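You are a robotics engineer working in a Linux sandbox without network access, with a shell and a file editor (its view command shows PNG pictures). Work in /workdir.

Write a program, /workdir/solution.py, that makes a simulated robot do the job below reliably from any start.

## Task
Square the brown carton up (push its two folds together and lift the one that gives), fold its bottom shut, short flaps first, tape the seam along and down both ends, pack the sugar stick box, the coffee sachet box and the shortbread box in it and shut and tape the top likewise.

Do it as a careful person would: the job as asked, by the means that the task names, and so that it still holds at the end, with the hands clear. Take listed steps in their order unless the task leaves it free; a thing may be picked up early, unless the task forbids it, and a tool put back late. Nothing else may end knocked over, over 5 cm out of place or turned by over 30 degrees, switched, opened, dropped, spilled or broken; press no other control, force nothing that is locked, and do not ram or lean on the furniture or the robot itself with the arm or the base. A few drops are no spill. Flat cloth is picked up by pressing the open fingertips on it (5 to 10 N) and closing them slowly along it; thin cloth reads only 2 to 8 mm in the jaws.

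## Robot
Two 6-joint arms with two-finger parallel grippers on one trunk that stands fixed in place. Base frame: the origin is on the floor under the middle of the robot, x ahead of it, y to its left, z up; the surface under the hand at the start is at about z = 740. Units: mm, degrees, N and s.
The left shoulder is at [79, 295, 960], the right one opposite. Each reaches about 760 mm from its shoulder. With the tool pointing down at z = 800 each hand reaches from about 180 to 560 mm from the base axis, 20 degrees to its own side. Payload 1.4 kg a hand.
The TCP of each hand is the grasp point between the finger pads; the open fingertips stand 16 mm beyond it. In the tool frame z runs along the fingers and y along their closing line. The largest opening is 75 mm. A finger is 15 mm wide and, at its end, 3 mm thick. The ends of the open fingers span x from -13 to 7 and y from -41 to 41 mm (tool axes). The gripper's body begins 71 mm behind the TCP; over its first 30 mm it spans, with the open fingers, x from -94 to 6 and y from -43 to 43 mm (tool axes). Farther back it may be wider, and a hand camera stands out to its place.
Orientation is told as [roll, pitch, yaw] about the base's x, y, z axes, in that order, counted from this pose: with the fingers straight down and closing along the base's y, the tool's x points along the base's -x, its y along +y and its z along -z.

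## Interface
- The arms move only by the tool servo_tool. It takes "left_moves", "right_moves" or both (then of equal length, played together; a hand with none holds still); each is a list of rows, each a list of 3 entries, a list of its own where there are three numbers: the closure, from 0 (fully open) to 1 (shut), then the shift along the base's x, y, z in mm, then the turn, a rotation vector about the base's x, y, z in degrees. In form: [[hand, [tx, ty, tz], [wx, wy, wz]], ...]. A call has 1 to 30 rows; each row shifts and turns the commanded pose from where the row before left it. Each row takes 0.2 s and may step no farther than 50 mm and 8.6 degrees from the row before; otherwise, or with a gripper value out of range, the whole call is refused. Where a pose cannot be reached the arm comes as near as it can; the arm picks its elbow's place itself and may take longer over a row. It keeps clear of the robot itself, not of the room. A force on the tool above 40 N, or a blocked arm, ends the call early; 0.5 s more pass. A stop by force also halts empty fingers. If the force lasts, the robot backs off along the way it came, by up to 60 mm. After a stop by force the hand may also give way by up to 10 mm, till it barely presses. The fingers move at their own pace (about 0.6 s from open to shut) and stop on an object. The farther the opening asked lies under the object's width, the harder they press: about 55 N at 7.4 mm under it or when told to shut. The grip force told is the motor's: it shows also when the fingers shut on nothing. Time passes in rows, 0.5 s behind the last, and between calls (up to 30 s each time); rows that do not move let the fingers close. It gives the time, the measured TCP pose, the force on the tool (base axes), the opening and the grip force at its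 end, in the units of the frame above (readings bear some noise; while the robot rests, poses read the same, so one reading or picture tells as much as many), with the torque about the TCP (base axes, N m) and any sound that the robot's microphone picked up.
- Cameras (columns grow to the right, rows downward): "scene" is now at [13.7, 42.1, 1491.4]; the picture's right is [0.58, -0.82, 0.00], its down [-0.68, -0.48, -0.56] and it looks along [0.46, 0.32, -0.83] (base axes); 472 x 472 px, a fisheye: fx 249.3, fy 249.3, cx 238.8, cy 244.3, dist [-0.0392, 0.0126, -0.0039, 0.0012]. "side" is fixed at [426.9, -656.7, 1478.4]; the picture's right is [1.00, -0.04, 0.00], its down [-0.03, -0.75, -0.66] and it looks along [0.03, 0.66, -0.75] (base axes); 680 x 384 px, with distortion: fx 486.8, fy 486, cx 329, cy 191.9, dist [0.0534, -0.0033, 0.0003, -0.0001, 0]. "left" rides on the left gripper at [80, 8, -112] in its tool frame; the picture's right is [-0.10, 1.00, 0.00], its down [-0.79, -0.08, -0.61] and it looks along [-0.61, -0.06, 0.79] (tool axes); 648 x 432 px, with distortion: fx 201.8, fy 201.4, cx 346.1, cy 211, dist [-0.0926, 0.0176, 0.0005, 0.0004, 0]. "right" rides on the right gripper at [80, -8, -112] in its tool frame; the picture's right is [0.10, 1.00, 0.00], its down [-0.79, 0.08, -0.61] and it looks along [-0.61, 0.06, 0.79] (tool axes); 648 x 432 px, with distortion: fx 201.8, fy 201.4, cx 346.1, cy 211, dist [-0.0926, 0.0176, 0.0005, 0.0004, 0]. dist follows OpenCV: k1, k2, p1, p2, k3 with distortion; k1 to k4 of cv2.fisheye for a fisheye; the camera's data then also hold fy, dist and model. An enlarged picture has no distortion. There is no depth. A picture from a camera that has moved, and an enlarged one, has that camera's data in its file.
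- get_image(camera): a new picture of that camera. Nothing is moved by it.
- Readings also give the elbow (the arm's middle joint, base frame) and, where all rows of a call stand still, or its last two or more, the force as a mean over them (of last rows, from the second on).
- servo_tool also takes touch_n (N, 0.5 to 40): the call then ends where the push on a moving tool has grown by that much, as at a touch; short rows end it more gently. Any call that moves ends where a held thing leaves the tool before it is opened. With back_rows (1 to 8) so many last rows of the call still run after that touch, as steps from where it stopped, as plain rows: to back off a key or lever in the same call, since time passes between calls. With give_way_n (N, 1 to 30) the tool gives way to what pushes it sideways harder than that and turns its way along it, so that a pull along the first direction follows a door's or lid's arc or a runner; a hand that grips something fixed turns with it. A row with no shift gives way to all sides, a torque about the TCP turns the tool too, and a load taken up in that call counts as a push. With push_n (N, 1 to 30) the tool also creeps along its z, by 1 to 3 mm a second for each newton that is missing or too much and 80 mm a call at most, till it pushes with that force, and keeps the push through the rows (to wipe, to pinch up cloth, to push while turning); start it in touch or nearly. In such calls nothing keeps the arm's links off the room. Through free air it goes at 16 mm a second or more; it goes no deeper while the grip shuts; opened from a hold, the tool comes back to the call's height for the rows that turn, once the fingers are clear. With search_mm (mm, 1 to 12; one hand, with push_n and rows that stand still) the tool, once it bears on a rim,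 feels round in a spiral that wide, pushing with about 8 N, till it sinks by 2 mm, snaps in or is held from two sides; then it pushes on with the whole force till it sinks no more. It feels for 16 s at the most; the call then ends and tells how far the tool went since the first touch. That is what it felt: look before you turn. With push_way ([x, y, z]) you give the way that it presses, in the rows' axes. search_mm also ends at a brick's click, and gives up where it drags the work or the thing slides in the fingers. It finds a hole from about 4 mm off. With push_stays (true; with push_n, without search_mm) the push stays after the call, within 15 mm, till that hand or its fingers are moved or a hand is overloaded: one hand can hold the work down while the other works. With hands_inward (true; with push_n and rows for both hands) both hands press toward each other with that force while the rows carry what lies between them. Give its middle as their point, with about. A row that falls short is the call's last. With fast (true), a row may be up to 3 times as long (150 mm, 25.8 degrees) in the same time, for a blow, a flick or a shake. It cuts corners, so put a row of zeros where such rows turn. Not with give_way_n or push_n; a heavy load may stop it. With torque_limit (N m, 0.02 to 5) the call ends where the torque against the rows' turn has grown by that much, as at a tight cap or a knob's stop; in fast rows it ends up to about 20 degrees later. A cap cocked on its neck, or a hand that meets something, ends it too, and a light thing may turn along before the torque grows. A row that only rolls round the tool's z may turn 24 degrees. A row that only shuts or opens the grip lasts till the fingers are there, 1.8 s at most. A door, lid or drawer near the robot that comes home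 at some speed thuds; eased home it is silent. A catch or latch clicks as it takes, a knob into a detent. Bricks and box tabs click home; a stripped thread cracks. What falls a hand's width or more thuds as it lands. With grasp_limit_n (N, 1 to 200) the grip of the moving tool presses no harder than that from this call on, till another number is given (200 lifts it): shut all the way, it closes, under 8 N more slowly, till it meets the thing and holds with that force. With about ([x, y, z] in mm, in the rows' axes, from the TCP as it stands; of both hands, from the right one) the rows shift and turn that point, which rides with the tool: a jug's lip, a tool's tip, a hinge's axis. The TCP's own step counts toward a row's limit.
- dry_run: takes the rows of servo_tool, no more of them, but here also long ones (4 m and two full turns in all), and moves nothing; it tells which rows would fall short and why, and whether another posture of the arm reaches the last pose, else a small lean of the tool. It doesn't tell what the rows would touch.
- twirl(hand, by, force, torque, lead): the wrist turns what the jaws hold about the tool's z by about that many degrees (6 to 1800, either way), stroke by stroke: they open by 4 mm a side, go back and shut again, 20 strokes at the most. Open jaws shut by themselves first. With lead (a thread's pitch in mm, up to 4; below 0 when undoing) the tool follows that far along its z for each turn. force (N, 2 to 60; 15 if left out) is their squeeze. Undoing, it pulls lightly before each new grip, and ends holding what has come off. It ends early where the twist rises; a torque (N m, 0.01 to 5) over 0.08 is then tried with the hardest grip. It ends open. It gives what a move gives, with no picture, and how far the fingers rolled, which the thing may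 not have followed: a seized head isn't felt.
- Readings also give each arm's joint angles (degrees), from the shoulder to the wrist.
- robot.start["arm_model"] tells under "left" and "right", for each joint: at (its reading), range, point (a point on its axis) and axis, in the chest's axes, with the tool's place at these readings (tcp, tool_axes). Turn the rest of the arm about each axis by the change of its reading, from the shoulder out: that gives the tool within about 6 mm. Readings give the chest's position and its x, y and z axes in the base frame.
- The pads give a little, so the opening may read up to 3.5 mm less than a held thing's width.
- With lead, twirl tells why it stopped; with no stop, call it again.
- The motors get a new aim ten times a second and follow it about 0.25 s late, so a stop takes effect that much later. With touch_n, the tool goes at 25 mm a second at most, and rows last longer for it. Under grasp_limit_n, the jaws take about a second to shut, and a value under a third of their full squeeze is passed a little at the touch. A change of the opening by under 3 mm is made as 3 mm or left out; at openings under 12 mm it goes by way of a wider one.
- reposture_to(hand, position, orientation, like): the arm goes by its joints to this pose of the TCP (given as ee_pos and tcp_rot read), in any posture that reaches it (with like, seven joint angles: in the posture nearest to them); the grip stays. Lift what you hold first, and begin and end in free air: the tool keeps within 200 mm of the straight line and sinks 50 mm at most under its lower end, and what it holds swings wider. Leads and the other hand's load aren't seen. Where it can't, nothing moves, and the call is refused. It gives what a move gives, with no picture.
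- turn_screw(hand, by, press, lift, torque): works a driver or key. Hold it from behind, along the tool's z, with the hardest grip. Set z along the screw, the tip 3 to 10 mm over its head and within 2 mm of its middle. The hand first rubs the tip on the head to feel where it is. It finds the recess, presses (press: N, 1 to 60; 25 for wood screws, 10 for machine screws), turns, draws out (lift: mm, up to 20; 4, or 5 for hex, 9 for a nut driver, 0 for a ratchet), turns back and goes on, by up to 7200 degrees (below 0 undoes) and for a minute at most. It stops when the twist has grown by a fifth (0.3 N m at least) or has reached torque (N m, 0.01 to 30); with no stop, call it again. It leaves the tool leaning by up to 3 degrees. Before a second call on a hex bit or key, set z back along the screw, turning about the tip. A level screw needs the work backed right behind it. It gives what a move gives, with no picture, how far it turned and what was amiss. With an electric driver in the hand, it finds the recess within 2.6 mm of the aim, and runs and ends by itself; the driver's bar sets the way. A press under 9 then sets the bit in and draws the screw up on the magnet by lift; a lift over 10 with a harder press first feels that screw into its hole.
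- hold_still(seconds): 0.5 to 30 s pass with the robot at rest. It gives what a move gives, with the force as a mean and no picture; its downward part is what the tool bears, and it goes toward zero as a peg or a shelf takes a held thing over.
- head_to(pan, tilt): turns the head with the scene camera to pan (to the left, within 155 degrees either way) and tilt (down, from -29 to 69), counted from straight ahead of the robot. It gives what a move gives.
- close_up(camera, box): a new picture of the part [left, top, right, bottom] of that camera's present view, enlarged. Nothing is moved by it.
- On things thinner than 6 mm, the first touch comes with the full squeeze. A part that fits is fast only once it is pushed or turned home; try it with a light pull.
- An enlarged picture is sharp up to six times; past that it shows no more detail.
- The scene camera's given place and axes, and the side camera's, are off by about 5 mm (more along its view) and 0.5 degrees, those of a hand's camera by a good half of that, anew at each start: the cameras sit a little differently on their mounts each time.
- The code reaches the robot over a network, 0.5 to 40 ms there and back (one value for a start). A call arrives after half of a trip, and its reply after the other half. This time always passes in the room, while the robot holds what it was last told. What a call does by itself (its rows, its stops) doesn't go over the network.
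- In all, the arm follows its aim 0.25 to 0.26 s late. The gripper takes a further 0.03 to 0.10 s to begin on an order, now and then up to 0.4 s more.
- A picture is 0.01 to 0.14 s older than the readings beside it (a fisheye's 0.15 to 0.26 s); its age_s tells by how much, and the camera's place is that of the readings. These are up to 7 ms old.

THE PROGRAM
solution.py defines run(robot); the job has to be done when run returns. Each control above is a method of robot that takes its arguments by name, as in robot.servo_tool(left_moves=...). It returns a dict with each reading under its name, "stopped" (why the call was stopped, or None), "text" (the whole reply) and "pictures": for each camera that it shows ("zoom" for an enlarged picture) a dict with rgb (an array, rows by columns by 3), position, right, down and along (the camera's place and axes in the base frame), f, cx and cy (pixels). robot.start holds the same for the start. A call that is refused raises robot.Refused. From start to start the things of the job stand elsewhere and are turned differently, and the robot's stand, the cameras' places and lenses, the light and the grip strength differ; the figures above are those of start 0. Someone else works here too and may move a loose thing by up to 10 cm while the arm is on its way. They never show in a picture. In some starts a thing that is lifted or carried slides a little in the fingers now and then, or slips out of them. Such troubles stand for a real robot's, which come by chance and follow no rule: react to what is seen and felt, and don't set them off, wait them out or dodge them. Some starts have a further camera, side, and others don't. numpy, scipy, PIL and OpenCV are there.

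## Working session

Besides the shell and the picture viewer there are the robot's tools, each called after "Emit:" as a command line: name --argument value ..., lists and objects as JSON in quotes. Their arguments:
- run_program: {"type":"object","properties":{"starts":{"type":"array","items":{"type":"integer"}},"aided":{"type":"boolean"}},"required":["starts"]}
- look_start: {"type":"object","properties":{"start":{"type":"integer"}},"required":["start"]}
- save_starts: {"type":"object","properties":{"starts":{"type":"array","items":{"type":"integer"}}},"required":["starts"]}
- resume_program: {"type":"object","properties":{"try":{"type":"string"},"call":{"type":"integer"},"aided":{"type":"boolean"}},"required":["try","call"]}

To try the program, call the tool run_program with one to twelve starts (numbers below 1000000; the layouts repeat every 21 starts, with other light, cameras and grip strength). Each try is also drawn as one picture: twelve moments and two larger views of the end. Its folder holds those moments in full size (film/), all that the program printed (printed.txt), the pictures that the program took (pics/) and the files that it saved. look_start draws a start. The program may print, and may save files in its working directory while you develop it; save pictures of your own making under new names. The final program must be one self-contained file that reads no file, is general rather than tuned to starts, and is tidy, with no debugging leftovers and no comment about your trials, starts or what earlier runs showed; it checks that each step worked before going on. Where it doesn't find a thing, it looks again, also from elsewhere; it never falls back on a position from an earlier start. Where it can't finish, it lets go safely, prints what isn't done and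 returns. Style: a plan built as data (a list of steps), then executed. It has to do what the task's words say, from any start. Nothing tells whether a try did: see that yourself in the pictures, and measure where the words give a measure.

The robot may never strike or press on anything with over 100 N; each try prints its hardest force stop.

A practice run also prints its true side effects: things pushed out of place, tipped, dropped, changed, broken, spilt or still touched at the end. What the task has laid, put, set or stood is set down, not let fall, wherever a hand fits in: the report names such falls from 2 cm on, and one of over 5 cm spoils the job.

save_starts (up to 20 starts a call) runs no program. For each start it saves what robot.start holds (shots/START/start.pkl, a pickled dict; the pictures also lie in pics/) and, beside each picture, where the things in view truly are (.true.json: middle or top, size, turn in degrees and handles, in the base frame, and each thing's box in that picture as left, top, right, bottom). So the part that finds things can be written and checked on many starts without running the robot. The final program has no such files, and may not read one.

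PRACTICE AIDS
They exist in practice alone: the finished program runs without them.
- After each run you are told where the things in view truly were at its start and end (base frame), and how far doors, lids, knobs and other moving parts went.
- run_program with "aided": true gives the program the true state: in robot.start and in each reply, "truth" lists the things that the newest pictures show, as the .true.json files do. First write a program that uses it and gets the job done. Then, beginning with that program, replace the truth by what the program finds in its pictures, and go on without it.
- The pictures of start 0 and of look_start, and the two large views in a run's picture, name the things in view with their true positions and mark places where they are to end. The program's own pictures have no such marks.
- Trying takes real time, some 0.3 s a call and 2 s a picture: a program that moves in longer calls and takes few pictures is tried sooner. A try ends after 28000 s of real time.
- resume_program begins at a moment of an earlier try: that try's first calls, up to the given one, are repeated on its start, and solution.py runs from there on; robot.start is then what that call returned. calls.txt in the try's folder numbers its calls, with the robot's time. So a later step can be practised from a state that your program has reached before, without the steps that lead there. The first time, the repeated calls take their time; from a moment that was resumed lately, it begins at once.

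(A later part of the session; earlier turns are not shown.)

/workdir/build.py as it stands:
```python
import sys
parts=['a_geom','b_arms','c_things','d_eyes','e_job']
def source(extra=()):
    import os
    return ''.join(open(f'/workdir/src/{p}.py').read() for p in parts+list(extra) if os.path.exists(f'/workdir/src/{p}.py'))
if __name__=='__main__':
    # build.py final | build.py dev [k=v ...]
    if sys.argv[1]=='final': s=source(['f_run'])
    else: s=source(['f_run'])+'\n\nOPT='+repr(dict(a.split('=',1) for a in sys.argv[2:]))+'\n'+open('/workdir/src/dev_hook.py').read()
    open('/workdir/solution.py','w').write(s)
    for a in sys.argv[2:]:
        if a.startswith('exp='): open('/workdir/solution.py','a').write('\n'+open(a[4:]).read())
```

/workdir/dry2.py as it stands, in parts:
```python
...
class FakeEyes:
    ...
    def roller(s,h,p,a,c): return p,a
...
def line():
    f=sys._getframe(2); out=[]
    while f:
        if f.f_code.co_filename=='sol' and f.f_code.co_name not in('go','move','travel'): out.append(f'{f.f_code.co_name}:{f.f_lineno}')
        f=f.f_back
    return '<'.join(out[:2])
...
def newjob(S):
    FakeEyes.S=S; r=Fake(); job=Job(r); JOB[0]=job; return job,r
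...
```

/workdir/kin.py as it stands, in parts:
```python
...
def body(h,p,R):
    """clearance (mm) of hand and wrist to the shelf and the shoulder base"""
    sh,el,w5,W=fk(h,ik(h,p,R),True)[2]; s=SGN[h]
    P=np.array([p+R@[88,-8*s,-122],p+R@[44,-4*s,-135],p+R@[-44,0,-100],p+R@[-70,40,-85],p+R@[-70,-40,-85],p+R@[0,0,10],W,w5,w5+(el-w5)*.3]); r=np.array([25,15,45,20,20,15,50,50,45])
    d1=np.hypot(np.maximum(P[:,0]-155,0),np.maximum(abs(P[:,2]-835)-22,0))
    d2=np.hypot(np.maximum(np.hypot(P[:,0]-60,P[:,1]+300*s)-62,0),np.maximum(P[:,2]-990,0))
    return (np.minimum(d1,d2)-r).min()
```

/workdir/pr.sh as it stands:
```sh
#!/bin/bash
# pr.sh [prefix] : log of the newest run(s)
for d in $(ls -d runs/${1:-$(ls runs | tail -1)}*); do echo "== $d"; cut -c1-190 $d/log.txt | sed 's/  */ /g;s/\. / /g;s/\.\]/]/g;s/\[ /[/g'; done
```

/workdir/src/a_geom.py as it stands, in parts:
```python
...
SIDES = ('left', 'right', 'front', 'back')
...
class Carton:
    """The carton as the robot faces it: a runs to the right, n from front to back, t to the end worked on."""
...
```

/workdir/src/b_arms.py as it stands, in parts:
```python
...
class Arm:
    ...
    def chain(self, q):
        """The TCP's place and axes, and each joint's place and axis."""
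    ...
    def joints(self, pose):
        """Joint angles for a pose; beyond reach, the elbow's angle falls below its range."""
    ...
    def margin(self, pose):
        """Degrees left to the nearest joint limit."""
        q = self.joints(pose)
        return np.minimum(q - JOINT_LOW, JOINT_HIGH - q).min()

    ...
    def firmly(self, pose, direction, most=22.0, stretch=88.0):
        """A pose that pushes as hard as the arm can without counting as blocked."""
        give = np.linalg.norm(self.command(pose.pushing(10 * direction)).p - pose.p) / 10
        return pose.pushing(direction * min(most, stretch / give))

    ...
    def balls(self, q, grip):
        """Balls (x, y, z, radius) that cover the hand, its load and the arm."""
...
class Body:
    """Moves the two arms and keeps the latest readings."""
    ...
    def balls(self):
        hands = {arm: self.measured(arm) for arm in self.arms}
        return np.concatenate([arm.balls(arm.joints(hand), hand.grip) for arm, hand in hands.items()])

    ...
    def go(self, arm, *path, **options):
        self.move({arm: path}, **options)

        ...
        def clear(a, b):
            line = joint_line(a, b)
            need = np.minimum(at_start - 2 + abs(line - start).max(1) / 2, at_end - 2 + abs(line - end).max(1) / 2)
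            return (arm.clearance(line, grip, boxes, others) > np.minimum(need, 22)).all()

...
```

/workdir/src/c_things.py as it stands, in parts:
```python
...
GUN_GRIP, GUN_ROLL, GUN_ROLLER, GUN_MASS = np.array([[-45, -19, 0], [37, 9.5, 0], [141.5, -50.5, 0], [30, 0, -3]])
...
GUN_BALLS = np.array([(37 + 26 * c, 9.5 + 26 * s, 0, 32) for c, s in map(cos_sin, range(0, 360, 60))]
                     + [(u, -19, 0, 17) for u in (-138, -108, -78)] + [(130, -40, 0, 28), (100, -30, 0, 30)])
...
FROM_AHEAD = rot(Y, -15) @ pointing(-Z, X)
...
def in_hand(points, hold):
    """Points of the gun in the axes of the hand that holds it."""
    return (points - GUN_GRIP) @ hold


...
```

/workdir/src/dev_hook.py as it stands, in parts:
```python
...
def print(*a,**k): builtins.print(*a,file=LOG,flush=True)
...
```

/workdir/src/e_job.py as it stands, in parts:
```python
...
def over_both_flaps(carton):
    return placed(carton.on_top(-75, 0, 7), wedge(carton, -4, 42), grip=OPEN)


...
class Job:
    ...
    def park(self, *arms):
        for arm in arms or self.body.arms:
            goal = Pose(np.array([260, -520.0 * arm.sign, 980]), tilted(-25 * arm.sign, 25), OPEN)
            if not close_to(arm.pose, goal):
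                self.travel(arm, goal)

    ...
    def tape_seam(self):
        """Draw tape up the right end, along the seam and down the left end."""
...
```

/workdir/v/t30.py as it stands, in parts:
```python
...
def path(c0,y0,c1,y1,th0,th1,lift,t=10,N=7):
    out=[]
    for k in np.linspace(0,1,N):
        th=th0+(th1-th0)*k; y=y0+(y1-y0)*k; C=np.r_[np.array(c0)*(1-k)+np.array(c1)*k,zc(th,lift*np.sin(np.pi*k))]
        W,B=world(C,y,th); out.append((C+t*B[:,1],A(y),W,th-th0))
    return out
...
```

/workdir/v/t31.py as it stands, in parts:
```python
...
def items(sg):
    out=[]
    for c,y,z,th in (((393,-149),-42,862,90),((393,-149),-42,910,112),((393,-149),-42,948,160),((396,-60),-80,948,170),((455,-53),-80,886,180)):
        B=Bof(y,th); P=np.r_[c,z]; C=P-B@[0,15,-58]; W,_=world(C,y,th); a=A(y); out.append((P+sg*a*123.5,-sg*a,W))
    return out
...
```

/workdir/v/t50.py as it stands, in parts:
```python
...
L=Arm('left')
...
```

```bash
cd /workdir && cat src/d_eyes.py
```

```text
# ---------------------------------------------------------------- seeing

# log(red / green) and log(green / blue) of each material, less those of the table's wood
COLOURS = {'wood': (0, 0), 'card': (.08, .09), 'grey': (-.12, -.23), 'blue': (-.5, -.62), 'green': (-.55, .13),
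           'red': (.65, -.13), 'orange': (.27, .52)}
GOODS_COLOURS = dict(zip(GOODS, ('blue', 'red', 'green')))
WHOLE_TABLE = on_table(530, -70, 0, (620, 1250, 10))
GOODS_SIDE = on_table(520, 150, 0, (660, 900, 60))
SHELF_EDGES = (-76.0, 164.0), 432.0, 857.0


def climb(score, start, steps, rounds=200):
    """The parameters near a start at which a score is highest, and that score."""
    simplex = np.asarray(start, float) + np.r_[np.zeros((1, len(steps))), np.diag(steps)]
    best = minimize(lambda p: -score(p), start, method='Nelder-Mead',
                    options=dict(initial_simplex=simplex, xatol=.25, fatol=np.inf, maxfev=rounds))
    return best.x, -best.fun


@dataclass
class Room:
    front: float
    left: float
    fixtures: list


class View:
    """An enlarged picture of the head camera, and the material that each of its pixels shows."""

    def __init__(self, picture, mount, wood=None, balls=()):
        self.given = picture['position'], np.c_[picture['right'], picture['down'], picture['along']]
        self.middle, self.focal = np.array([picture['cx'], picture['cy']]), picture['f']
        red, green, blue = cv2.split(np.log(cv2.GaussianBlur(picture['rgb'].astype(np.float32), (0, 0), 1.1) + 3))
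        self.light, self.tone = green, np.dstack([red - green, green - blue])
        self.wood, self.balls = wood, balls
        self.remount(mount)

    def remount(self, mount):
        """Allow for the camera's shift and turn on its mount."""
        position, axes = self.given
        self.position, self.axes = position + axes @ mount[:3], axes @ turned(mount[3:])

    def pixels(self, points):
        local = (points - self.position) @ self.axes
        return self.middle + self.focal * local[..., :2] / local[..., 2:]

    def at_height(self, pixels, z):
        rays = np.insert((pixels - self.middle) / self.focal, 2, 1, -1) @ self.axes.T
        return self.position + rays * (z - self.position[2]) / rays[..., 2:]

    def sample(self, image, points):
        return cv2.remap(image.astype(np.float32), self.pixels(points).astype(np.float32), None, cv2.INTER_LINEAR)

    def cover(self, solids):
        """The pixels that convex solids, each given by its corners, take up."""
        mask = np.zeros(self.light.shape, np.uint8)
        for solid in solids:
            cv2.fillConvexPoly(mask, cv2.convexHull((self.pixels(solid) * 16).astype(np.int32)), 1, shift=4)
        return mask

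    @cached_property
    def material(self):
        return np.argmin([((self.tone - self.wood[:2] - colour) ** 2).sum(2) for colour in COLOURS.values()], 0)

    def shows(self, *materials):
        return np.isin(self.material, [list(COLOURS).index(name) for name in materials])

    def dark(self):
        return self.shows('grey', 'wood') & (self.light < self.wood[2] - .55)

    @cached_property
    def hidden(self):
        """The pixels that show the robot's arms."""
        near = np.zeros(self.light.shape, np.uint8)
        for ball in self.balls:
            depth = (ball[:3] - self.position) @ self.axes[:, 2]
            if depth > 100:
                cv2.circle(near, self.pixels(ball[:3]).astype(int), int(1.25 * (ball[3] + 12) * self.focal / depth), 1, -1)
        return cv2.dilate(near & (self.shows('grey') | self.dark()), np.ones((5, 5))) > 0

    def cardness(self):
        """From -1 on wood to 1 on card, which is a little redder for its yellowness."""
        redness = np.clip((self.tone - self.wood[:2]) @ [1, -.45] / .019 - 1, -1, 1)
        redness = np.where(self.light < self.wood[2] - .6, np.maximum(redness, 0), redness)
        return np.select([self.hidden, self.shows('wood', 'card'), self.shows('grey')], [0, redness, -1], 0)

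    def colouring(self, *materials):
        """1 on these materials, -1 on others, and 0 on print and on the arms."""
        return np.select([self.shows(*materials), self.shows('grey') | self.hidden], [1.0, 0], -1)

    def total(self, evidence, solids):
        mask = self.cover(solids)
        return cv2.mean(evidence, mask)[0] * cv2.countNonZero(mask)

    def patches(self, mask, z, most=3):
        """The middles and headings, at a height, of the largest patches of a mask that lie over the table."""
        mask = cv2.morphologyEx(mask.astype(np.uint8), cv2.MORPH_CLOSE, np.ones((3, 3)))
        outlines = cv2.findContours(cv2.morphologyEx(mask, cv2.MORPH_OPEN, np.ones((5, 5))), cv2.RETR_EXTERNAL, cv2.CHAIN_APPROX_NONE)[0]
        found = []
        for outline in sorted(outlines, key=cv2.contourArea, reverse=True):
            middle, sides, angle = cv2.minAreaRect(self.at_height(outline[:, 0], z)[:, :2].astype(np.float32))
            if WHOLE_TABLE.distance(np.array([*middle, TABLE])) < 60:
                found.append([*middle, angle + 90 * (sides[0] < sides[1])])
        return found[:most]

    def fit(self, evidence, outline, starts, steps, guess=None):
        """The parameters at which an outline covers the most evidence, and that evidence; None if it is too little.

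        A guess stands as long as the picture shows nothing against it."""
        def score(parameters):
            return self.total(evidence, outline(parameters))

        tries = [climb(score, start, 2 * np.array(steps), 20 * len(steps)) for start in starts + [guess] if start is not None]
        if not tries:
            return None, 0
        best, total = climb(score, max(tries, key=lambda found: found[1])[0], steps)
        area = self.cover(outline(best)).sum()
        if total > .15 * area:
            return best, total
        if guess is not None and self.total(1.0 * self.hidden, outline(guess)) > .5 * area and score(guess) > -.05 * area:
            return guess, 0
        return None, 0


class Eyes:
    """Finds things by laying their outlines over the head camera's pictures."""

    def __init__(self, body):
        self.body, self.mount = body, np.zeros(6)
        self.wide = self.wood = None

    def face(self, pan):
        self.body.call('head_to', pan=pan, tilt=52)
        self.wide = self.body.call('get_image', camera='scene')['pictures']['scene']

    def look(self, points):
        """An enlarged picture that takes in some points."""
        wide = self.wide
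        local = (points - wide['position']) @ np.c_[wide['right'], wide['down'], wide['along']]
        flat = local[:, :2] / local[:, 2:]
        corners = (flat.min(0) + flat.max(0)) / 2 + np.array([[-1], [1]]) * max(np.ptp(flat, axis=0).max() / 2, .17)
        off = np.linalg.norm(corners, axis=1, keepdims=True)
        box = np.clip([wide['cx'], wide['cy']] + wide['f'] * corners * np.arctan(off) / off, 0, len(wide['rgb']) - 1)
        picture = self.body.call('close_up', camera='scene', box=box.astype(int).ravel().tolist())['pictures']['zoom']
        return View(picture, self.mount, self.wood, self.body.balls())

    def learn_wood(self):
        """Take the table's colour, which all other colours are told against."""
        patch = on_table(500, 200, 0, (260, 460, 1)).points()
        view = self.look(patch)
        inside = view.cover([patch]) > 0
        self.wood = np.r_[np.median(view.tone[inside], 0), np.median(view.light[inside])]

    def calibrate(self):
        """Find how the camera sits on its mount from the edges of the robot's own shelf."""
        (rear, front), half, top = SHELF_EDGES
        sightings = []
        for side in (-1, 1):
            view = self.look(np.array([[x, y * side, top] for x in (rear - 30, front + 30) for y in (80, half + 30)]))
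            lengthwise, crosswise = np.outer(np.arange(90, half - 25, 6), side * Y), np.outer(np.arange(rear + 20, front - 15, 3), X)
            for outward, reach, places in ((X, front, lengthwise), (-X, -rear, lengthwise), (side * Y, half, crosswise)):
                lines = places[:, None] + top * Z + (reach + np.arange(-34, 34, .5))[:, None] * outward
                rise = cv2.GaussianBlur(np.gradient(view.sample(view.light + 2 * view.tone[..., 1], lines), axis=1), (5, 3), 0)
                rise = cv2.GaussianBlur(rise, (0, 1), 3)
                peaks = (rise > .022) & (rise == cv2.dilate(rise, np.ones((1, 9))))
                rows, at = np.arange(len(lines)), peaks.argmax(1)
                plain = at > 10
                sightings.append((view, outward, reach, view.pixels(lines[rows, at][plain])))

        def misfit(mount):
            errors = [mount / [5, 5, 8, .5, .5, .5]]
            for view, outward, reach, pixels in sightings:
                view.remount(mount)
                errors.append((view.at_height(pixels, top) @ outward - reach) / 2)
            return np.concatenate(errors)

        self.dbg = sightings
        rough = least_squares(misfit, self.mount, loss='soft_l1').x
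        self.mount = least_squares(misfit, rough, loss='cauchy', f_scale=.5).x

    def room(self):
        """The table's front and left edges, and the leaflet that stands on it."""
        view = self.look(on_table(560, 50, 0, (760, 1200, 10)).points())

        def extent(start, way, along):
            grid = start + np.arange(0, 300, 4)[:, None, None] * way + along[None]
            wooden = view.shows('wood', 'card') & (view.light > self.wood[2] - .3)
            return start + 4 * way * np.argmax(np.r_[view.sample(wooden, grid).mean(1) < .3, True])

        front = extent(np.array([420, 0, TABLE]), -X, np.outer(np.arange(-400, 400, 10), Y))[0]
        left = extent(np.array([front, 330, TABLE]), Y, np.outer(np.arange(40, 300, 5), X))[1]
        paper = view.shows('grey') & (view.light > self.wood[2] - .1) & ~view.hidden
        xs, ys = np.arange(560, 900, 10), np.arange(-550, 400, 10)
        white = view.sample(paper, np.stack(np.broadcast_arrays(xs[:, None], ys[None], TABLE), -1)) > .5
        hits = np.argwhere(cv2.morphologyEx(white.astype(np.uint8), cv2.MORPH_OPEN, np.ones((1, 3))))
        if not len(hits):
            return Room(front, left, [])
        hits = hits[hits[:, 0] < hits[0, 0] + 12]
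        near, low, high = xs[hits[0, 0]], ys[hits[:, 1].min()], ys[hits[:, 1].max()]
        return Room(front, left, [on_table(near + 70, (low + high) / 2, 0, (150, high - low + 20, 210))])

    def carton(self, guess, anywhere):
        """The carton, which is flat if there is no guess. An open one may have been tipped over or stood up."""
        view = self.look((WHOLE_TABLE if anywhere else on_table(guess.x, guess.y, 0, (480, 480, 180))).points())
        evidence, found = view.cardness(), []
        kinds = [guess or Carton(0, 0, -90, 90, 2)]
        if guess and guess.corner > 30 and max(guess.flaps.values()) < 30:
            kinds.append(replace(guess, tip=90 - guess.tip))
        for kind in kinds:
            in_sight = not kind.tip or not view.total(1.0 * view.hidden, [panel.points() for panel in kind.panels()])
            names = ['x', 'y', 'yaw'] + ['corner'] * (kind.corner > 30 and not kind.floored and in_sight)

            def posed(parameters):
                return replace(kind, **dict(zip(names, map(float, parameters))))

            patches = view.patches(evidence > 0, kind.centre[2], 1)
            if kind.corner < 30:
                starts = [[x, y, wrapped(yaw + 90, 180) - 90] for x, y, yaw in patches]
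            else:
                starts = [[x, y, kind.yaw + turn, 90][:len(names)] for x, y, _ in patches for turn in (0, -35, 35)]
            best, total = view.fit(evidence, lambda p: [panel.points() for panel in posed(p).panels()], starts,
                                   (6, 6, 3, 4)[:len(names)], [getattr(kind, name) for name in names] if kind is guess else None)
            if best is not None:
                found.append((total, posed(best)))
        return max(found, key=lambda option: option[0])[1] if found else None

    def goods(self, guesses, anywhere):
        """The named boxes, lying on the table, if all of them are found."""
        view = self.look(GOODS_SIDE.points() if anywhere else
                         np.concatenate([on_table(*box.centre[:2], 0, (340, 340, 40)).points() for box in guesses.values()]))
        goods, side = {}, view.cover([GOODS_SIDE.points()])
        for name, guess in guesses.items():
            evidence, size = view.colouring(GOODS_COLOURS[name]) * side, GOODS[name]
            best, _ = view.fit(evidence, lambda p: [on_table(*p, size).points()], view.patches(evidence > 0, TABLE + size[2] / 2),
                               (3, 3, 4), guess and place_of(guess))
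            if best is None:
                return None
            goods[name] = on_table(*best, size)
        return goods

    def gun(self, guess, anywhere):
        """The gun, lying on the table."""
        view = self.look((WHOLE_TABLE if anywhere else on_table(*guess.centre[:2], 0, (440, 440, 50))).points())
        evidence = view.colouring('orange', 'red')

        def outline(parameters):
            gun = on_table(*parameters, GUN_SIZE)
            return gun_outline(gun.centre, gun.axes)

        starts = [[*(np.array([x, y, 0]) - rot(Z, yaw) @ GUN_ROLL)[:2], yaw]
                  for x, y, _ in view.patches(view.shows('orange'), TABLE + GUN_SIZE[2] / 2) for yaw in range(-180, 180, 20)]
        starts.sort(key=lambda start: -view.total(evidence, outline(start)))
        best, _ = view.fit(evidence, outline, starts[:3], (4, 4, 4), guess and place_of(guess))
        return None if best is None else on_table(*best, GUN_SIZE)

    def roller(self, hand, point, axes, height):
        """The place of the held gun's roller, known to be at a height, and the gun's axes."""
        view = self.look(np.array([point - 50 * Z, hand.p + 60 * Z]))
        evidence = np.maximum(view.colouring('orange', 'red'), -.3)

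        def posed(p):
            return np.array([p[0], p[1], height]), turned(p[2:]) @ axes

        def outline(p):
            place, turned_axes = posed(p)
            return gun_outline(place - turned_axes @ GUN_ROLLER, turned_axes)

        def score(p):
            place, turned_axes = posed(p)
            stray = (place + turned_axes @ (GUN_GRIP - GUN_ROLLER) - hand.p) @ turned_axes / [10, 4, 8]
            return view.total(evidence, outline(p)) - 40 * (stray @ stray + p[2:] @ p[2:] / 25)

        best = np.r_[point[:2], 0, 0, 0]
        for step in (8, 4, 2):
            best, total = climb(score, best, step * np.array([1, 1, .4, .4, .4]), 300)
        return posed(best) if total > .25 * view.cover(outline(best)).sum() else None
```

```bash
cd /workdir && cat dry2.py st.py; head -5 runs/109_start3/calls.txt; sed -n 196,200p runs/109_start3/calls.txt | cut -c1-250; ls runs | tail -5
```

```text
"""offline run of the plan with a fake robot and perfect eyes"""
import sys,json,glob,types,warnings; sys.path.insert(0,'/workdir'); warnings.simplefilter('ignore')
import build,numpy as np
from scipy.spatial import cKDTree
import geo
M=types.ModuleType('sol'); sys.modules['sol']=M; exec(compile(build.source(),'sol','exec'),M.__dict__); globals().update({k:v for k,v in M.__dict__.items() if not k.startswith('__')})
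np.set_printoptions(precision=1,suppress=True,linewidth=200)
EDGE=dict(enumerate([(250,735),(260,520),(200,600),(245,530),(295,440),(330,530),(240,600),(210,620),(340,470),(205,500),(265,550),(225,520),(300,520),(205,600),(340,540),(270,500),(270,500),(200,520),(230,600),(215,600),(270,460)]))
def truth(s):
    T={}
    for f in glob.glob(f'/workdir/shots/{s}/pics/*.true.json'):
        for t in json.load(open(f))['things']: T[t['name']]=t
    return T
def flat_truth(T):
    if 'brown carton left wall' in T and 'brown carton right wall' in T:
        l,r=[np.array(T['brown carton '+k+' wall']['centre']) for k in ('left','right')]; c=(l+r)/2
        return Carton(c[0],c[1],heading(r-l),90.,2.)
    for side,u in (('front',-85),('left',-120),('right',120),('back',85)):
        for end,t in (('bottom',-92),('top',92)):
            k=f'brown carton {side} {end} flap'
            if k in T:
                yaw=wrapped(heading(T[k]['axis'])+90,180)-90; c=np.array(T[k]['centre'])-u*toward(yaw)-t*toward(yaw+90); return Carton(c[0],c[1],yaw,90.,2.)
class FakeEyes:
    S=1
    def __init__(s,body): s.T=truth(s.S)
    def room(s): return types.SimpleNamespace(front=EDGE[s.S][0],left=EDGE[s.S][1],fixtures=[])
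    def carton(s,g,any):
        if g: return g
        return flat_truth(s.T)
    def goods(s,g,any): return {k:g[k] or on_table(*s.T[k]['centre'][:2],s.T[k]['yaw'],GOODS[k]) for k in g}
    def gun(s,g,any): return g or on_table(602,-500,18,GUN_SIZE)
    def roller(s,h,p,a,c): return p,a
    def __getattr__(s,n): return lambda *a,**k: True
RealEyes=M.Eyes; M.Eyes=FakeEyes
def gap(L,R):
    A=geo.hand('left',L.p,L.R,75*(1-L.grip)); B=geo.hand('right',R.p,R.R,75*(1-R.grip)); fat=lambda k:16 if k in('wrist','fore') else 0
    if np.linalg.norm(L.p-R.p)>520: return (99,)
    return min((round(cKDTree(P).query(Q)[0].min()-fat(k)-fat(m)),k,m) for k,P in A.items() for m,Q in B.items())
class Fake:
    def __init__(s):
        s.t=0; s.start={'text':'','stopped':None,'pictures':{}}
        for h,p in (('left',[330,220,1000]),('right',[270,-60,960])): s.start.update({h+'_ee_pos':p,h+'_tcp_rot':[0,0,0],h+'_grip_width':75})
    def servo_tool(s,**k):
        s.t+=.5+.2*max(len(k.get(h+'_moves',[])) for h in ('left','right')); return dict(s.start,text='heard: rip, snap')
    def hold_still(s,seconds): s.t+=seconds; return s.start
import os
LOG=[]; CHECK=True; FING='FING' in os.environ
_move=Body.move
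def line():
    f=sys._getframe(2); out=[]
    while f:
        if f.f_code.co_filename=='sol' and f.f_code.co_name not in('go','move','travel'): out.append(f'{f.f_code.co_name}:{f.f_lineno}')
        f=f.f_back
    return '<'.join(out[:2])
def move(s,paths,**k):
    job=JOB[0]; where=line(); cur={a:a.pose for a in s.arms}; aim={a:a.aim for a in s.arms}; worst={'m':(99,),'gap':(99,),'body':(99,),'err':(0,),'gun':(99,),'handle':(99,)}; hit={}
    for i in range(max(map(len,paths.values()))):
        for a,p in paths.items():
            q=p[min(i,len(p)-1)]; m=a.margin(q); worst['m']=min(worst['m'],(round(m),a.side,i,'q%d'%np.argmin(np.minimum(a.joints(q)-JOINT_LOW,JOINT_HIGH-a.joints(q)))))
            if m<0: LOG.append((where,worst,hit)); raise Trouble(f'reach {where} {worst["m"]}')
            prev=aim[a]; cur[a]=q; aim[a]=a.command(q); worst['err']=max(worst['err'],(round(np.linalg.norm(aim[a].p-q.p)),a.side))
            mid=Pose((prev.p+aim[a].p)/2,turned(turn_between(prev.R,aim[a].R)/2)@prev.R)
            worst['m']=min(worst['m'],(round(a.margin(aim[a])),a.side,i,'cmd'),(round(a.margin(mid)),a.side,i,'mid'))
            worst['body']=min(worst['body'],(round(min(geo.body(a.side,x.p,x.R) for x in (q,aim[a]))),a.side))
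            if CHECK and job.carton and not (s.opening(a)<6 and q.grip==1 and s.holding.get(a)):
                Hn=geo.hand(a.side,q.p,q.R,75*(1-q.grip))
                for j,b in enumerate(job.carton.panels()):
                    for nm,P in Hn.items():
                        d=b.distance(P).min()
                        if nm[0]=='f' and nm!='fore':
                            if FING and d<2: key=f'{a.side[0]}F/{SIDES[j//3][0]}{"Wud"[j%3]}'; hit[key]=min(hit.get(key,99),round(d))
                        elif d<5: key=f'{a.side[0]}{nm}/{SIDES[j//3][0]}{"Wud"[j%3]}'; hit[key]=min(hit.get(key,99),round(d))
        if CHECK:
            worst['gap']=min(worst['gap'],gap(aim[s.left],aim[s.right]))
            if len(s.right.load):
                G=s.right.load; P=cur[s.right].p+G[:,:3]@cur[s.right].R.T; L=cur[s.left]
                worst['gun']=min(worst['gun'],(round((cKDTree(np.concatenate(list(geo.hand('left',L.p,L.R,75*(1-L.grip)).values()))).query(P)[0]-G[:,3]).min()),))
                pl=s.left.chain(s.left.joints(L))[2]; Q=np.r_[np.linspace(pl[1],pl[2],15),np.linspace(pl[2],pl[3],15)]
                worst['handle']=min(worst['handle'],(round((cKDTree(Q).query(P)[0]-G[:,3]).min()-36),))
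    LOG.append((where,worst,hit)); _move(s,paths,**k)
REAL=(Body.measured,Body.opening); Body.move=move; Body.holding={}
Body.measured=lambda s,a:a.pose.relaxed() if a.pose else Pose(np.array(s.reading[a.side+'_ee_pos'],float),DOWN,0)
def opening(s,a):
    f=sys._getframe(1).f_code.co_name
    return {'shut_on_flap':2.8,'take_gun':21.8,'take_box':50}.get(f,75)
Body.opening=opening
JOB=[None]
_drag=Job.drag_nearer
def drag(job,name):
    P=[]; go=job.go
    def spy(arm,*p,**k): P.append(p[0].p+p[0].R@TIP); go(arm,*p,**k)
    job.go=spy; _drag(job,name); job.go=go; b=job.goods[name]; d=(P[-1]-P[0])*[1,1,0]; e=(P[0]-b.centre)*[1,1,0]; r=np.linalg.norm(e)
    w=np.exp(-np.linalg.norm(d)/60); e2=unit(unit(e)*w+unit(d)*(1-w)); c=P[-1]-e2*r
    job.goods[name]=on_table(c[0],c[1],heading(e2),b.size); print('    drag',name,b.centre[:2],'->',c[:2])
Job.drag_nearer=drag
_carry=Job.carry_aside
def carry(job,name,place): print('    carry',name,job.goods[name].centre[:2],'->',place.centre[:2],round(heading(place.axes[:,0]))); _carry(job,name,place)
Job.carry_aside=carry
def show():
    for w,x,hit in LOG:
        out=[f'{k}{v}' for k,v in x.items() if (v[0]>95 if k=='err' else v[0]<{'m':4,'gap':35,'body':5,'gun':20,'handle':25}[k])]
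        if out or hit: print('   ',w,*out,hit or '')
    LOG.clear()
def newjob(S):
    FakeEyes.S=S; r=Fake(); job=Job(r); JOB[0]=job; return job,r
def run(S,upto=99,quiet=False):
    job,r=newjob(S)
    for name,step,*a in M.PLAN[:upto]:
        try: step(job,*a)
        except Trouble as e: show(); print(S,name,'TROUBLE',e); return
        show()
        if not quiet: print(S,name,'t=%.0f'%r.t)
if __name__=='__main__':
    for S in sys.argv[2:]: run(int(S),int(sys.argv[1]),len(sys.argv)>3)
"""st.py RUN:CALL [nsteps] : dry-run from a saved state"""
import sys; sys.path.insert(0,'/workdir')
from vis import *
def restore(spec):
    tr,n=spec.split(':'); st=unplain(pickle.load(open(f'/workdir/runs/{tr}/states.pkl','rb'))[int(n)]); job,r=newjob(int(tr.split('start')[1])%21)
    job.__dict__.update(st['job'])
    for a,x in zip(job.body.arms,st['arms']): a.__dict__.update(x)
    return job,st['next']
if __name__=='__main__':
    job,i=restore(sys.argv[1]); print(cstr(job.carton),job.gun_in_hand)
    for name,step,*a in M.PLAN[i:i+int(sys.argv[2])]:
        try: step(job,*a)
        except Trouble as e: print('TROUBLE',e)
        for w,x,hit in LOG: print(w,*[f'{k}{v}' for k,v in x.items() if v[0]<60 and k!='err'],hit or '')
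        LOG.clear()
1 2.2 s servo_tool
2 7.5 s servo_tool
3 8.7 s head_to
4 8.7 s get_image
5 8.8 s close_up
196 455.1 s servo_tool
197 458.6 s servo_tool
198 461.1 s servo_tool
199 461.1 s get_image
200 461.2 s close_up
108_start6
109_start0
109_start2
109_start3
109_start6
```

```bash
cd /workdir && cat > stn.py <<'EOF'
"""clearances while taping, for carton places"""
import sys; sys.path.insert(0,'/workdir')
import dry2
from dry2 import *
dry2.CHECK=False
R=[]
def mv(s,paths,**k):
    w=line(); cur={a:a.pose for a in s.arms}
    for i in range(max(map(len,paths.values()))):
        for a,p in paths.items(): cur[a]=p[min(i,len(p)-1)]
        R.append((w,dict(cur)))
    for a,p in paths.items(): a.pose=a.aim=p[-1]
Body.move=mv
Body.travel=lambda s,a,g,b: s.go(a,g)
def ev(x,y,yaw,floored,dn=20):
    job,r=newjob(0); job.room=types.SimpleNamespace(front=250,left=700,fixtures=[]); job.park(); R.clear()
    job.carton=c=Carton(x,y,yaw,floored=floored,flaps=dict.fromkeys(SIDES,90.)); L,Rt=job.body.arms
    L.pose=L.firmly(over_both_flaps(c),-Z); job.gun_in_hand=in_hand(GUN_ROLLER,FROM_AHEAD),FROM_AHEAD
    Rt.load=np.c_[in_hand(GUN_BALLS[:, :3], FROM_AHEAD), GUN_BALLS[:, 3]]; Rt.weight=4; Rt.mass_centre=in_hand(GUN_MASS,FROM_AHEAD)
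    job.offset=job.trim=0*Z; job.go(Rt,job.roller(85,25,12,across=-48),job.roller(175,35,0),job.roller(170,-40,-22)); job.tape_seam()
    out=dict(mL=99,mR=99,up=99,hand=99,arm=99)
    for w,P in R[:-2]:
        out['mL']=min(out['mL'],L.margin(P[L])); out['mR']=min(out['mR'],Rt.margin(P[Rt]))
        qL,qR=L.joints(P[L]),Rt.joints(P[Rt]); A=L.balls(qL,P[L].grip); B=Rt.balls(qR,.7); pl=L.chain(qL)[2]
        U=np.r_[np.c_[np.linspace(pl[1],pl[2],9),[40]*9],[[*L.base,62]]]; nl=len(Rt.load); G=B[-6-nl:-6]
        d=lambda A,B:(np.linalg.norm(A[:,None,:3]-B[None,:,:3],axis=-1)-A[:,None,3]-B[None,:,3]).min()
        out['up']=min(out['up'],d(U,B)); out['hand']=min(out['hand'],d(A,G)); out['arm']=min(out['arm'],d(A,np.r_[B[:-6-nl],B[-6:]]))
    return np.array(list(out.values()))
if __name__=='__main__':
    print('mL mR up gun-left right-left | top')
    for x,y,yaw in eval(sys.argv[1]):
        try: print(x,y,yaw,ev(x,y,yaw,False).round(),ev(x,y,yaw,True).round())
        except Trouble as e: print(x,y,yaw,e)
EOF
python3 stn.py "[(424,-88,-46)]+[(x,y,w) for x in (425,440,460) for y in (-80,-110) for w in (-34,-42,-50)]"
```

```text
mL mR up gun-left right-left | top
424 -88 -46 [27. 28. 17. 19. 55.] [38. 28. 25. 38. 55.]
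425 -80 -34 [42. 23. 82. 38. 55.] [40. 23. 87. 38. 55.]
425 -80 -42 [34. 27. 34. 38. 55.] [39. 27. 41. 38. 55.]
425 -80 -50 [ 15.  31. -11.  -5.  32.] [33. 31. -0. 37. 55.]
425 -110 -34 [44. 13. 99. 38. 55.] [44. 18. 99. 38. 55.]
425 -110 -42 [38. 24. 52. 38. 55.] [40. 24. 61. 38. 55.]
425 -110 -50 [19. 28.  7.  8. 44.] [37. 28. 14. 38. 55.]
440 -80 -34 [42. -1. 77. 38. 55.] [42. 23. 84. 38. 55.]
440 -80 -42 [32. 27. 30. 32. 55.] [38. 27. 38. 38. 55.]
440 -80 -50 [ 10.  32. -14.  -7.  25.] [30. 32. -7. 26. 52.]
440 -110 -34 [44. -9. 96. 38. 55.] [44. 18. 99. 38. 55.]
440 -110 -42 [36. 24. 48. 38. 55.] [40. 24. 56. 38. 55.]
440 -110 -50 [14. 29.  0.  7. 35.] [34. 29.  9. 28. 55.]
460 -80 -34 [ 42. -18.  72.  38.  55.] [42. 22. 80. 38. 55.]
460 -80 -42 [28. 27. 26. 24. 55.] [38. 27. 33. 38. 55.]
460 -80 -50 [ -8.  32. -19. -10.  13.] [ 24.  32. -14.   9.  39.]
460 -110 -34 [ 43. -26.  90.  38.  55.] [43.  9. 98. 38. 55.]
460 -110 -42 [31. 25. 41. 38. 55.] [39. 25. 50. 38. 55.]
460 -110 -50 [-14.  29.   1.   2.  27.] [27. 29. -0. 11. 46.]
```

```bash
cd /workdir && cat > /tmp/t.py <<'EOF'
import sys; sys.path.insert(0,'/workdir')
from stn import *
print(ev(440,-80,-34,False)); job=JOB[0]; Rt=job.right
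for w,P in R[:12]: print(w,round(Rt.margin(P[Rt])),Rt.joints(P[Rt]),P[Rt].p)
for x,y,yaw in [(x,y,w) for x in (415,430,445) for y in (-50,-65,-80) for w in (-32,-37,-42)]:
        try: print(x,y,yaw,ev(x,y,yaw,False).round(),ev(x,y,yaw,True).round())
        except Trouble as e: print(x,y,yaw,e)
EOF
python3 /tmp/t.py
```

```text
[41.8 -1.  77.4 37.7 54.6]
 41 [  4.2  -4.2 100.8  15.   43.5 -28.4] [ 477.  -162.9 1143.7]
 33 [ -2.4  33.8  48.7  34.5  34.7 -22.8] [ 611.2 -195.5 1151.2]
 3 [-7.5 64.1 17.  43.8 24.8 -9.7] [ 663.1 -230.5 1050.9]
draw:1426<bring_roller:1439 24 [-6.5 49.7 46.3 27.8 25.6 -8.4] [ 646.1 -219.  1044.9]
draw:1426<tape_seam:1467 24 [-5.8 45.  54.8 23.2 26.2 -7.5] [ 634.5 -211.2 1044.9]
draw:1426<tape_seam:1467 24 [-5.8 45.  54.8 23.2 26.2 -7.5] [ 634.5 -211.2 1044.9]
draw:1426<tape_seam:1468 24 [-5.8 46.2 46.7 30.  26.2 -7.5] [ 634.5 -211.2 1070.9]
tape_seam:1469 19 [-5.8 49.9 33.4 39.6 26.2 -7.5] [ 634.5 -211.2 1098.9]
tape_seam:1469 -1 [-5.8 57.9 13.  52.  26.2 -7.5] [ 634.5 -211.2 1114.9]
draw:1426<bring_roller:1439 32 [ -0.4  25.3  65.3  26.5  33.9 -12.7] [ 575.5 -171.4 1137.9]
draw:1426<bring_roller:1439 50 [ 11.9   0.1  98.8   9.3  52.1 -30. ] [ 500.  -120.4 1140.9]
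draw:1426<tape_seam:1471 50 [ 11.9  -0.1 102.7   5.6  52.1 -30. ] [ 500.  -120.4 1124.9]
415 -50 -32 [41. 24. 76. 38. 55.] [34. 24. 78. 38. 55.]
415 -50 -37 [39. 27. 47. 38. 55.] [35. 27. 50. 38. 55.]
415 -50 -42 [31. 30. 19. 29. 55.] [36. 30. 24. 38. 55.]
415 -65 -32 [42. 23. 87. 38. 55.] [37. 23. 90. 38. 55.]
415 -65 -37 [40. 25. 57. 38. 55.] [37. 25. 61. 38. 55.]
415 -65 -42 [33. 28. 28. 36. 55.] [38. 28. 34. 38. 55.]
415 -80 -32 [43. 22. 97. 38. 55.] [39. 21. 99. 38. 55.]
415 -80 -37 [41. 24. 67. 38. 55.] [39. 24. 72. 38. 55.]
415 -80 -42 [36. 27. 37. 38. 55.] [39. 27. 43. 38. 55.]
430 -50 -32 [41. 14. 73. 38. 55.] [36. 24. 76. 38. 55.]
430 -50 -37 [38. 27. 43. 38. 55.] [37. 27. 49. 38. 55.]
430 -50 -42 [28. 30. 14. 23. 55.] [37. 30. 20. 38. 55.]
430 -65 -32 [42.  8. 83. 38. 55.] [39. 23. 87. 38. 55.]
430 -65 -37 [40. 26. 53. 38. 55.] [39. 26. 58. 38. 55.]
430 -65 -42 [31. 28. 23. 29. 55.] [38. 28. 30. 38. 55.]
430 -80 -32 [43. -2. 93. 38. 55.] [41. 21. 97. 38. 55.]
430 -80 -37 [40. 24. 62. 38. 55.] [40. 24. 68. 38. 55.]
430 -80 -42 [33. 27. 33. 36. 55.] [39. 27. 40. 38. 55.]
445 -50 -32 [41. -9. 69. 38. 55.] [39. 24. 74. 38. 55.]
445 -50 -37 [36. 27. 39. 38. 55.] [39. 27. 45. 38. 55.]
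445 -50 -42 [26. 30. 10. 16. 54.] [37. 30. 18. 38. 55.]
445 -65 -32 [ 42. -11.  79.  38.  55.] [41. 23. 84. 38. 55.]
445 -65 -37 [39. 25. 48. 38. 55.] [39. 26. 55. 38. 55.]
445 -65 -42 [28. 29. 20. 23. 55.] [38. 29. 28. 38. 55.]
445 -80 -32 [ 43. -15.  88.  38.  55.] [43. 22. 94. 38. 55.]
445 -80 -37 [40. 21. 58. 38. 55.] [40. 24. 65. 38. 55.]
445 -80 -42 [31. 27. 29. 30. 55.] [38. 27. 38. 38. 55.]
```

```bash
cd /workdir && ./pr.sh 109 | cut -c1-150
```

```text
== runs/109_start0
 see 7 calibrate [-0.1 -2.5 3.8] [0.02, -0.31, 0.28]
 see 8 room 240.0 602.0 [(array([800., -90]), np.float64(440.0))]
 see 11 gun err [-0.7 7.9 0.7]
0 #11 t=12 look round: (412,-130) yaw -93 tip 90 al 2 
1 #12 t=12 set the goods ready: (412,-130) yaw -93 tip 90 al 2 
2 #21 t=32 slide the carton into place: (426,-188) yaw -81 tip 90 al 2 
3 #43 t=110 square the carton up: (403,-54) yaw -81 tip 90 al 94 
4 #55 t=145 stand it bottom up: (454,-78) yaw -42 al 83 
5 #63 t=162 lay the tape gun ready: (454,-78) yaw -42 al 83 
6 #94 t=231 fold the left bottom flap: (444,-66) yaw -40 l94 r20 
7 #118 t=294 fold the right bottom flap: (459,-64) yaw -40 l94 r82 f34 
8 #141 t=348 fold the long bottom flaps: (435,-84) yaw -44 l94 r90 f90 b71 
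 see 154 roller seen-read [-4.7 17.7 4.9] turn [3.3 1.9 3.2] err [0.2 -0.4 -0.7]
9 #155 t=384 take the tape gun: (435,-85) yaw -44 l94 r90 f89 b67 
 stop 164 stopped in row 2 (right hand): the force on the tool passed its limit at 40 N (the readings are from after the
FAILED tape the bottom: the tape gun is held back | 171 (414,-128) yaw -55 l94 r84 f42 b-34
== runs/109_start2
 see 7 calibrate [-4.9 -13.9 11.2] [-1.45, 0.51, -0.23]
 see 8 room 192.0 594.0 [(array([780., -30]), np.float64(440.0))]
 see 10 goods sho [-8.9 -2.7 0 ]
 see 11 gun err [-4.4 9.5 -0.5]
0 #11 t=12 look round: (338,-130) yaw -90 tip 90 al 2 
 see 12 goods sho [-10.7 -5.5 0.6]
1 #12 t=12 set the goods ready: (338,-130) yaw -90 tip 90 al 2 
2 #21 t=34 slide the carton into place: (422,-194) yaw -80 tip 90 al 2 
3 #43 t=109 square the carton up: (399,-62) yaw -81 tip 90 al 94 
 see 48 carton (402,-86) yaw -81 tip 90 al 110 TRUE (399,-62) yaw -81 tip 90 al 94 
4 #55 t=145 stand it bottom up: (442,-75) yaw -43 al 80 
 see 56 gun err [-7.6 11 0.9]
 see 58 gun err [-6.3 11.3 1.2]
5 #63 t=160 lay the tape gun ready: (442,-75) yaw -43 al 80 
6 #94 t=228 fold the left bottom flap: (443,-66) yaw -44 l93 r19 
7 #118 t=292 fold the right bottom flap: (454,-62) yaw -41 l93 r82 f34 
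8 #142 t=349 fold the long bottom flaps: (434,-81) yaw -46 l93 r90 f90 b84 
 see 145 gun err [-9.8 10.2 1.7]
 see 155 roller seen-read [28.8 28.3 1.1] turn [6.1 -8 -1.2] err [48.1 22.2 0.2]
9 #156 t=384 take the tape gun: (434,-82) yaw -46 l93 r90 f90 b84 
FAILED tape the bottom: the tape gun is held back | 164 (423,-74) yaw -48 l93 r90 f90 b86
== runs/109_start3
 see 7 calibrate [1.1 -2.5 2.4] [0.49, -0.34, -0.34]
 see 8 room 288.0 606.0 [(array([870., -100]), np.float64(460.0))]
 see 10 goods cof [9.4 3.2 -6.9]
0 #11 t=9 look round: (495,-100) yaw -90 tip 90 al 2 
 see 15 goods cof [6.2 -5.2 -1.7]
1 #38 t=58 set the goods ready: (495,-100) yaw -90 tip 90 al 2 
2 #47 t=78 slide the carton into place: (462,-192) yaw -80 tip 90 al 2 
3 #70 t=154 square the carton up: (444,-58) yaw -83 tip 90 al 94 
 see 75 carton (450,-74) yaw -83 tip 90 al 105 TRUE (444,-58) yaw -83 tip 90 al 94 
4 #82 t=189 stand it bottom up: (426,-60) yaw -44 al 87 
5 #90 t=204 lay the tape gun ready: (426,-60) yaw -44 al 87 
6 #121 t=272 fold the left bottom flap: (441,-68) yaw -44 l90 r21 
7 #145 t=335 fold the right bottom flap: (440,-70) yaw -43 l90 r82 f34 
8 #168 t=389 fold the long bottom flaps: (425,-87) yaw -46 l90 r90 f90 b85 
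 see 181 roller seen-read [-6.8 23.1 12.4] turn [5 2.6 2.2] err [1.6 -0.6 -1.1]
9 #182 t=425 take the tape gun: (424,-88) yaw -46 l90 r90 f90 b88 
FAILED tape the bottom: the tape gun is held back | 198 (417,-84) yaw -43 l90 r90 f90 b90
== runs/109_start6
 see 7 calibrate [2.2 -3.7 17.2] [-0.06, -0.19, -0.02]
 see 8 room 240.0 606.0 [(array([780., 15]), np.float64(470.0))]
 see 10 goods cof [8.9 2.1 1.6]
0 #11 t=13 look round: (446,-86) yaw -123 tip 90 al 2 
1 #12 t=13 set the goods ready: (446,-86) yaw -123 tip 90 al 2 
2 #28 t=44 slide the carton into place: (450,-192) yaw -80 tip 90 al 2 
3 #50 t=120 square the carton up: (425,-66) yaw -78 tip 90 al 94 
 see 55 carton (430,-74) yaw -78 tip 90 al 99 TRUE (425,-66) yaw -78 tip 90 al 94 
4 #62 t=156 stand it bottom up: (437,-77) yaw -41 al 87 
5 #70 t=172 lay the tape gun ready: (437,-77) yaw -41 al 87 
6 #101 t=241 fold the left bottom flap: (440,-74) yaw -39 l90 r20 
7 #125 t=305 fold the right bottom flap: (447,-76) yaw -40 l90 r83 f35 
8 #147 t=359 fold the long bottom flaps: (440,-84) yaw -42 l90 r90 f89 b90 
 see 160 roller seen-read [2.8 18.1 -1.1] turn [2.6 0.1 7 ] err [2 -2.6 -0.5]
9 #161 t=395 take the tape gun: (440,-84) yaw -42 l90 r90 f89 b90 
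10 #185 t=449 tape the bottom: (434,-84) yaw -41 l90 r90 f89 b90 rip rip rip rip rip rip rip rip rip rip rip rip rip rip snap
11 #190 t=469 lay the tape gun aside: (434,-84) yaw -41 l90 r90 f89 b90 
12 #201 t=504 lay the carton down: (456,-67) yaw -40 tip 90 
13 #213 t=535 stand it upright: (440,-78) yaw -41 tip 2 
14 #230 t=577 pack the sugar stick box: (441,-76) yaw -41 tip -2 [32.8 42.3 -28 ] yaw -2 tilt 4 
15 #247 t=617 pack the coffee sachet box: (441,-76) yaw -41 tip -2 [43 -30 -27.1] yaw 1 tilt 1 
16 #264 t=657 pack the shortbread box: (440,-78) yaw -41 tip 2 [39.4 -26.3 10.6] yaw 2 tilt 1 
 see 265 carton NOT SEEN
 see 268 carton NOT SEEN
 see 271 carton NOT SEEN
 see 276 carton NOT SEEN
FAILED fold the left top flap: the carton is not to be seen | 278 (440,-78) yaw -41 tip 2 
```

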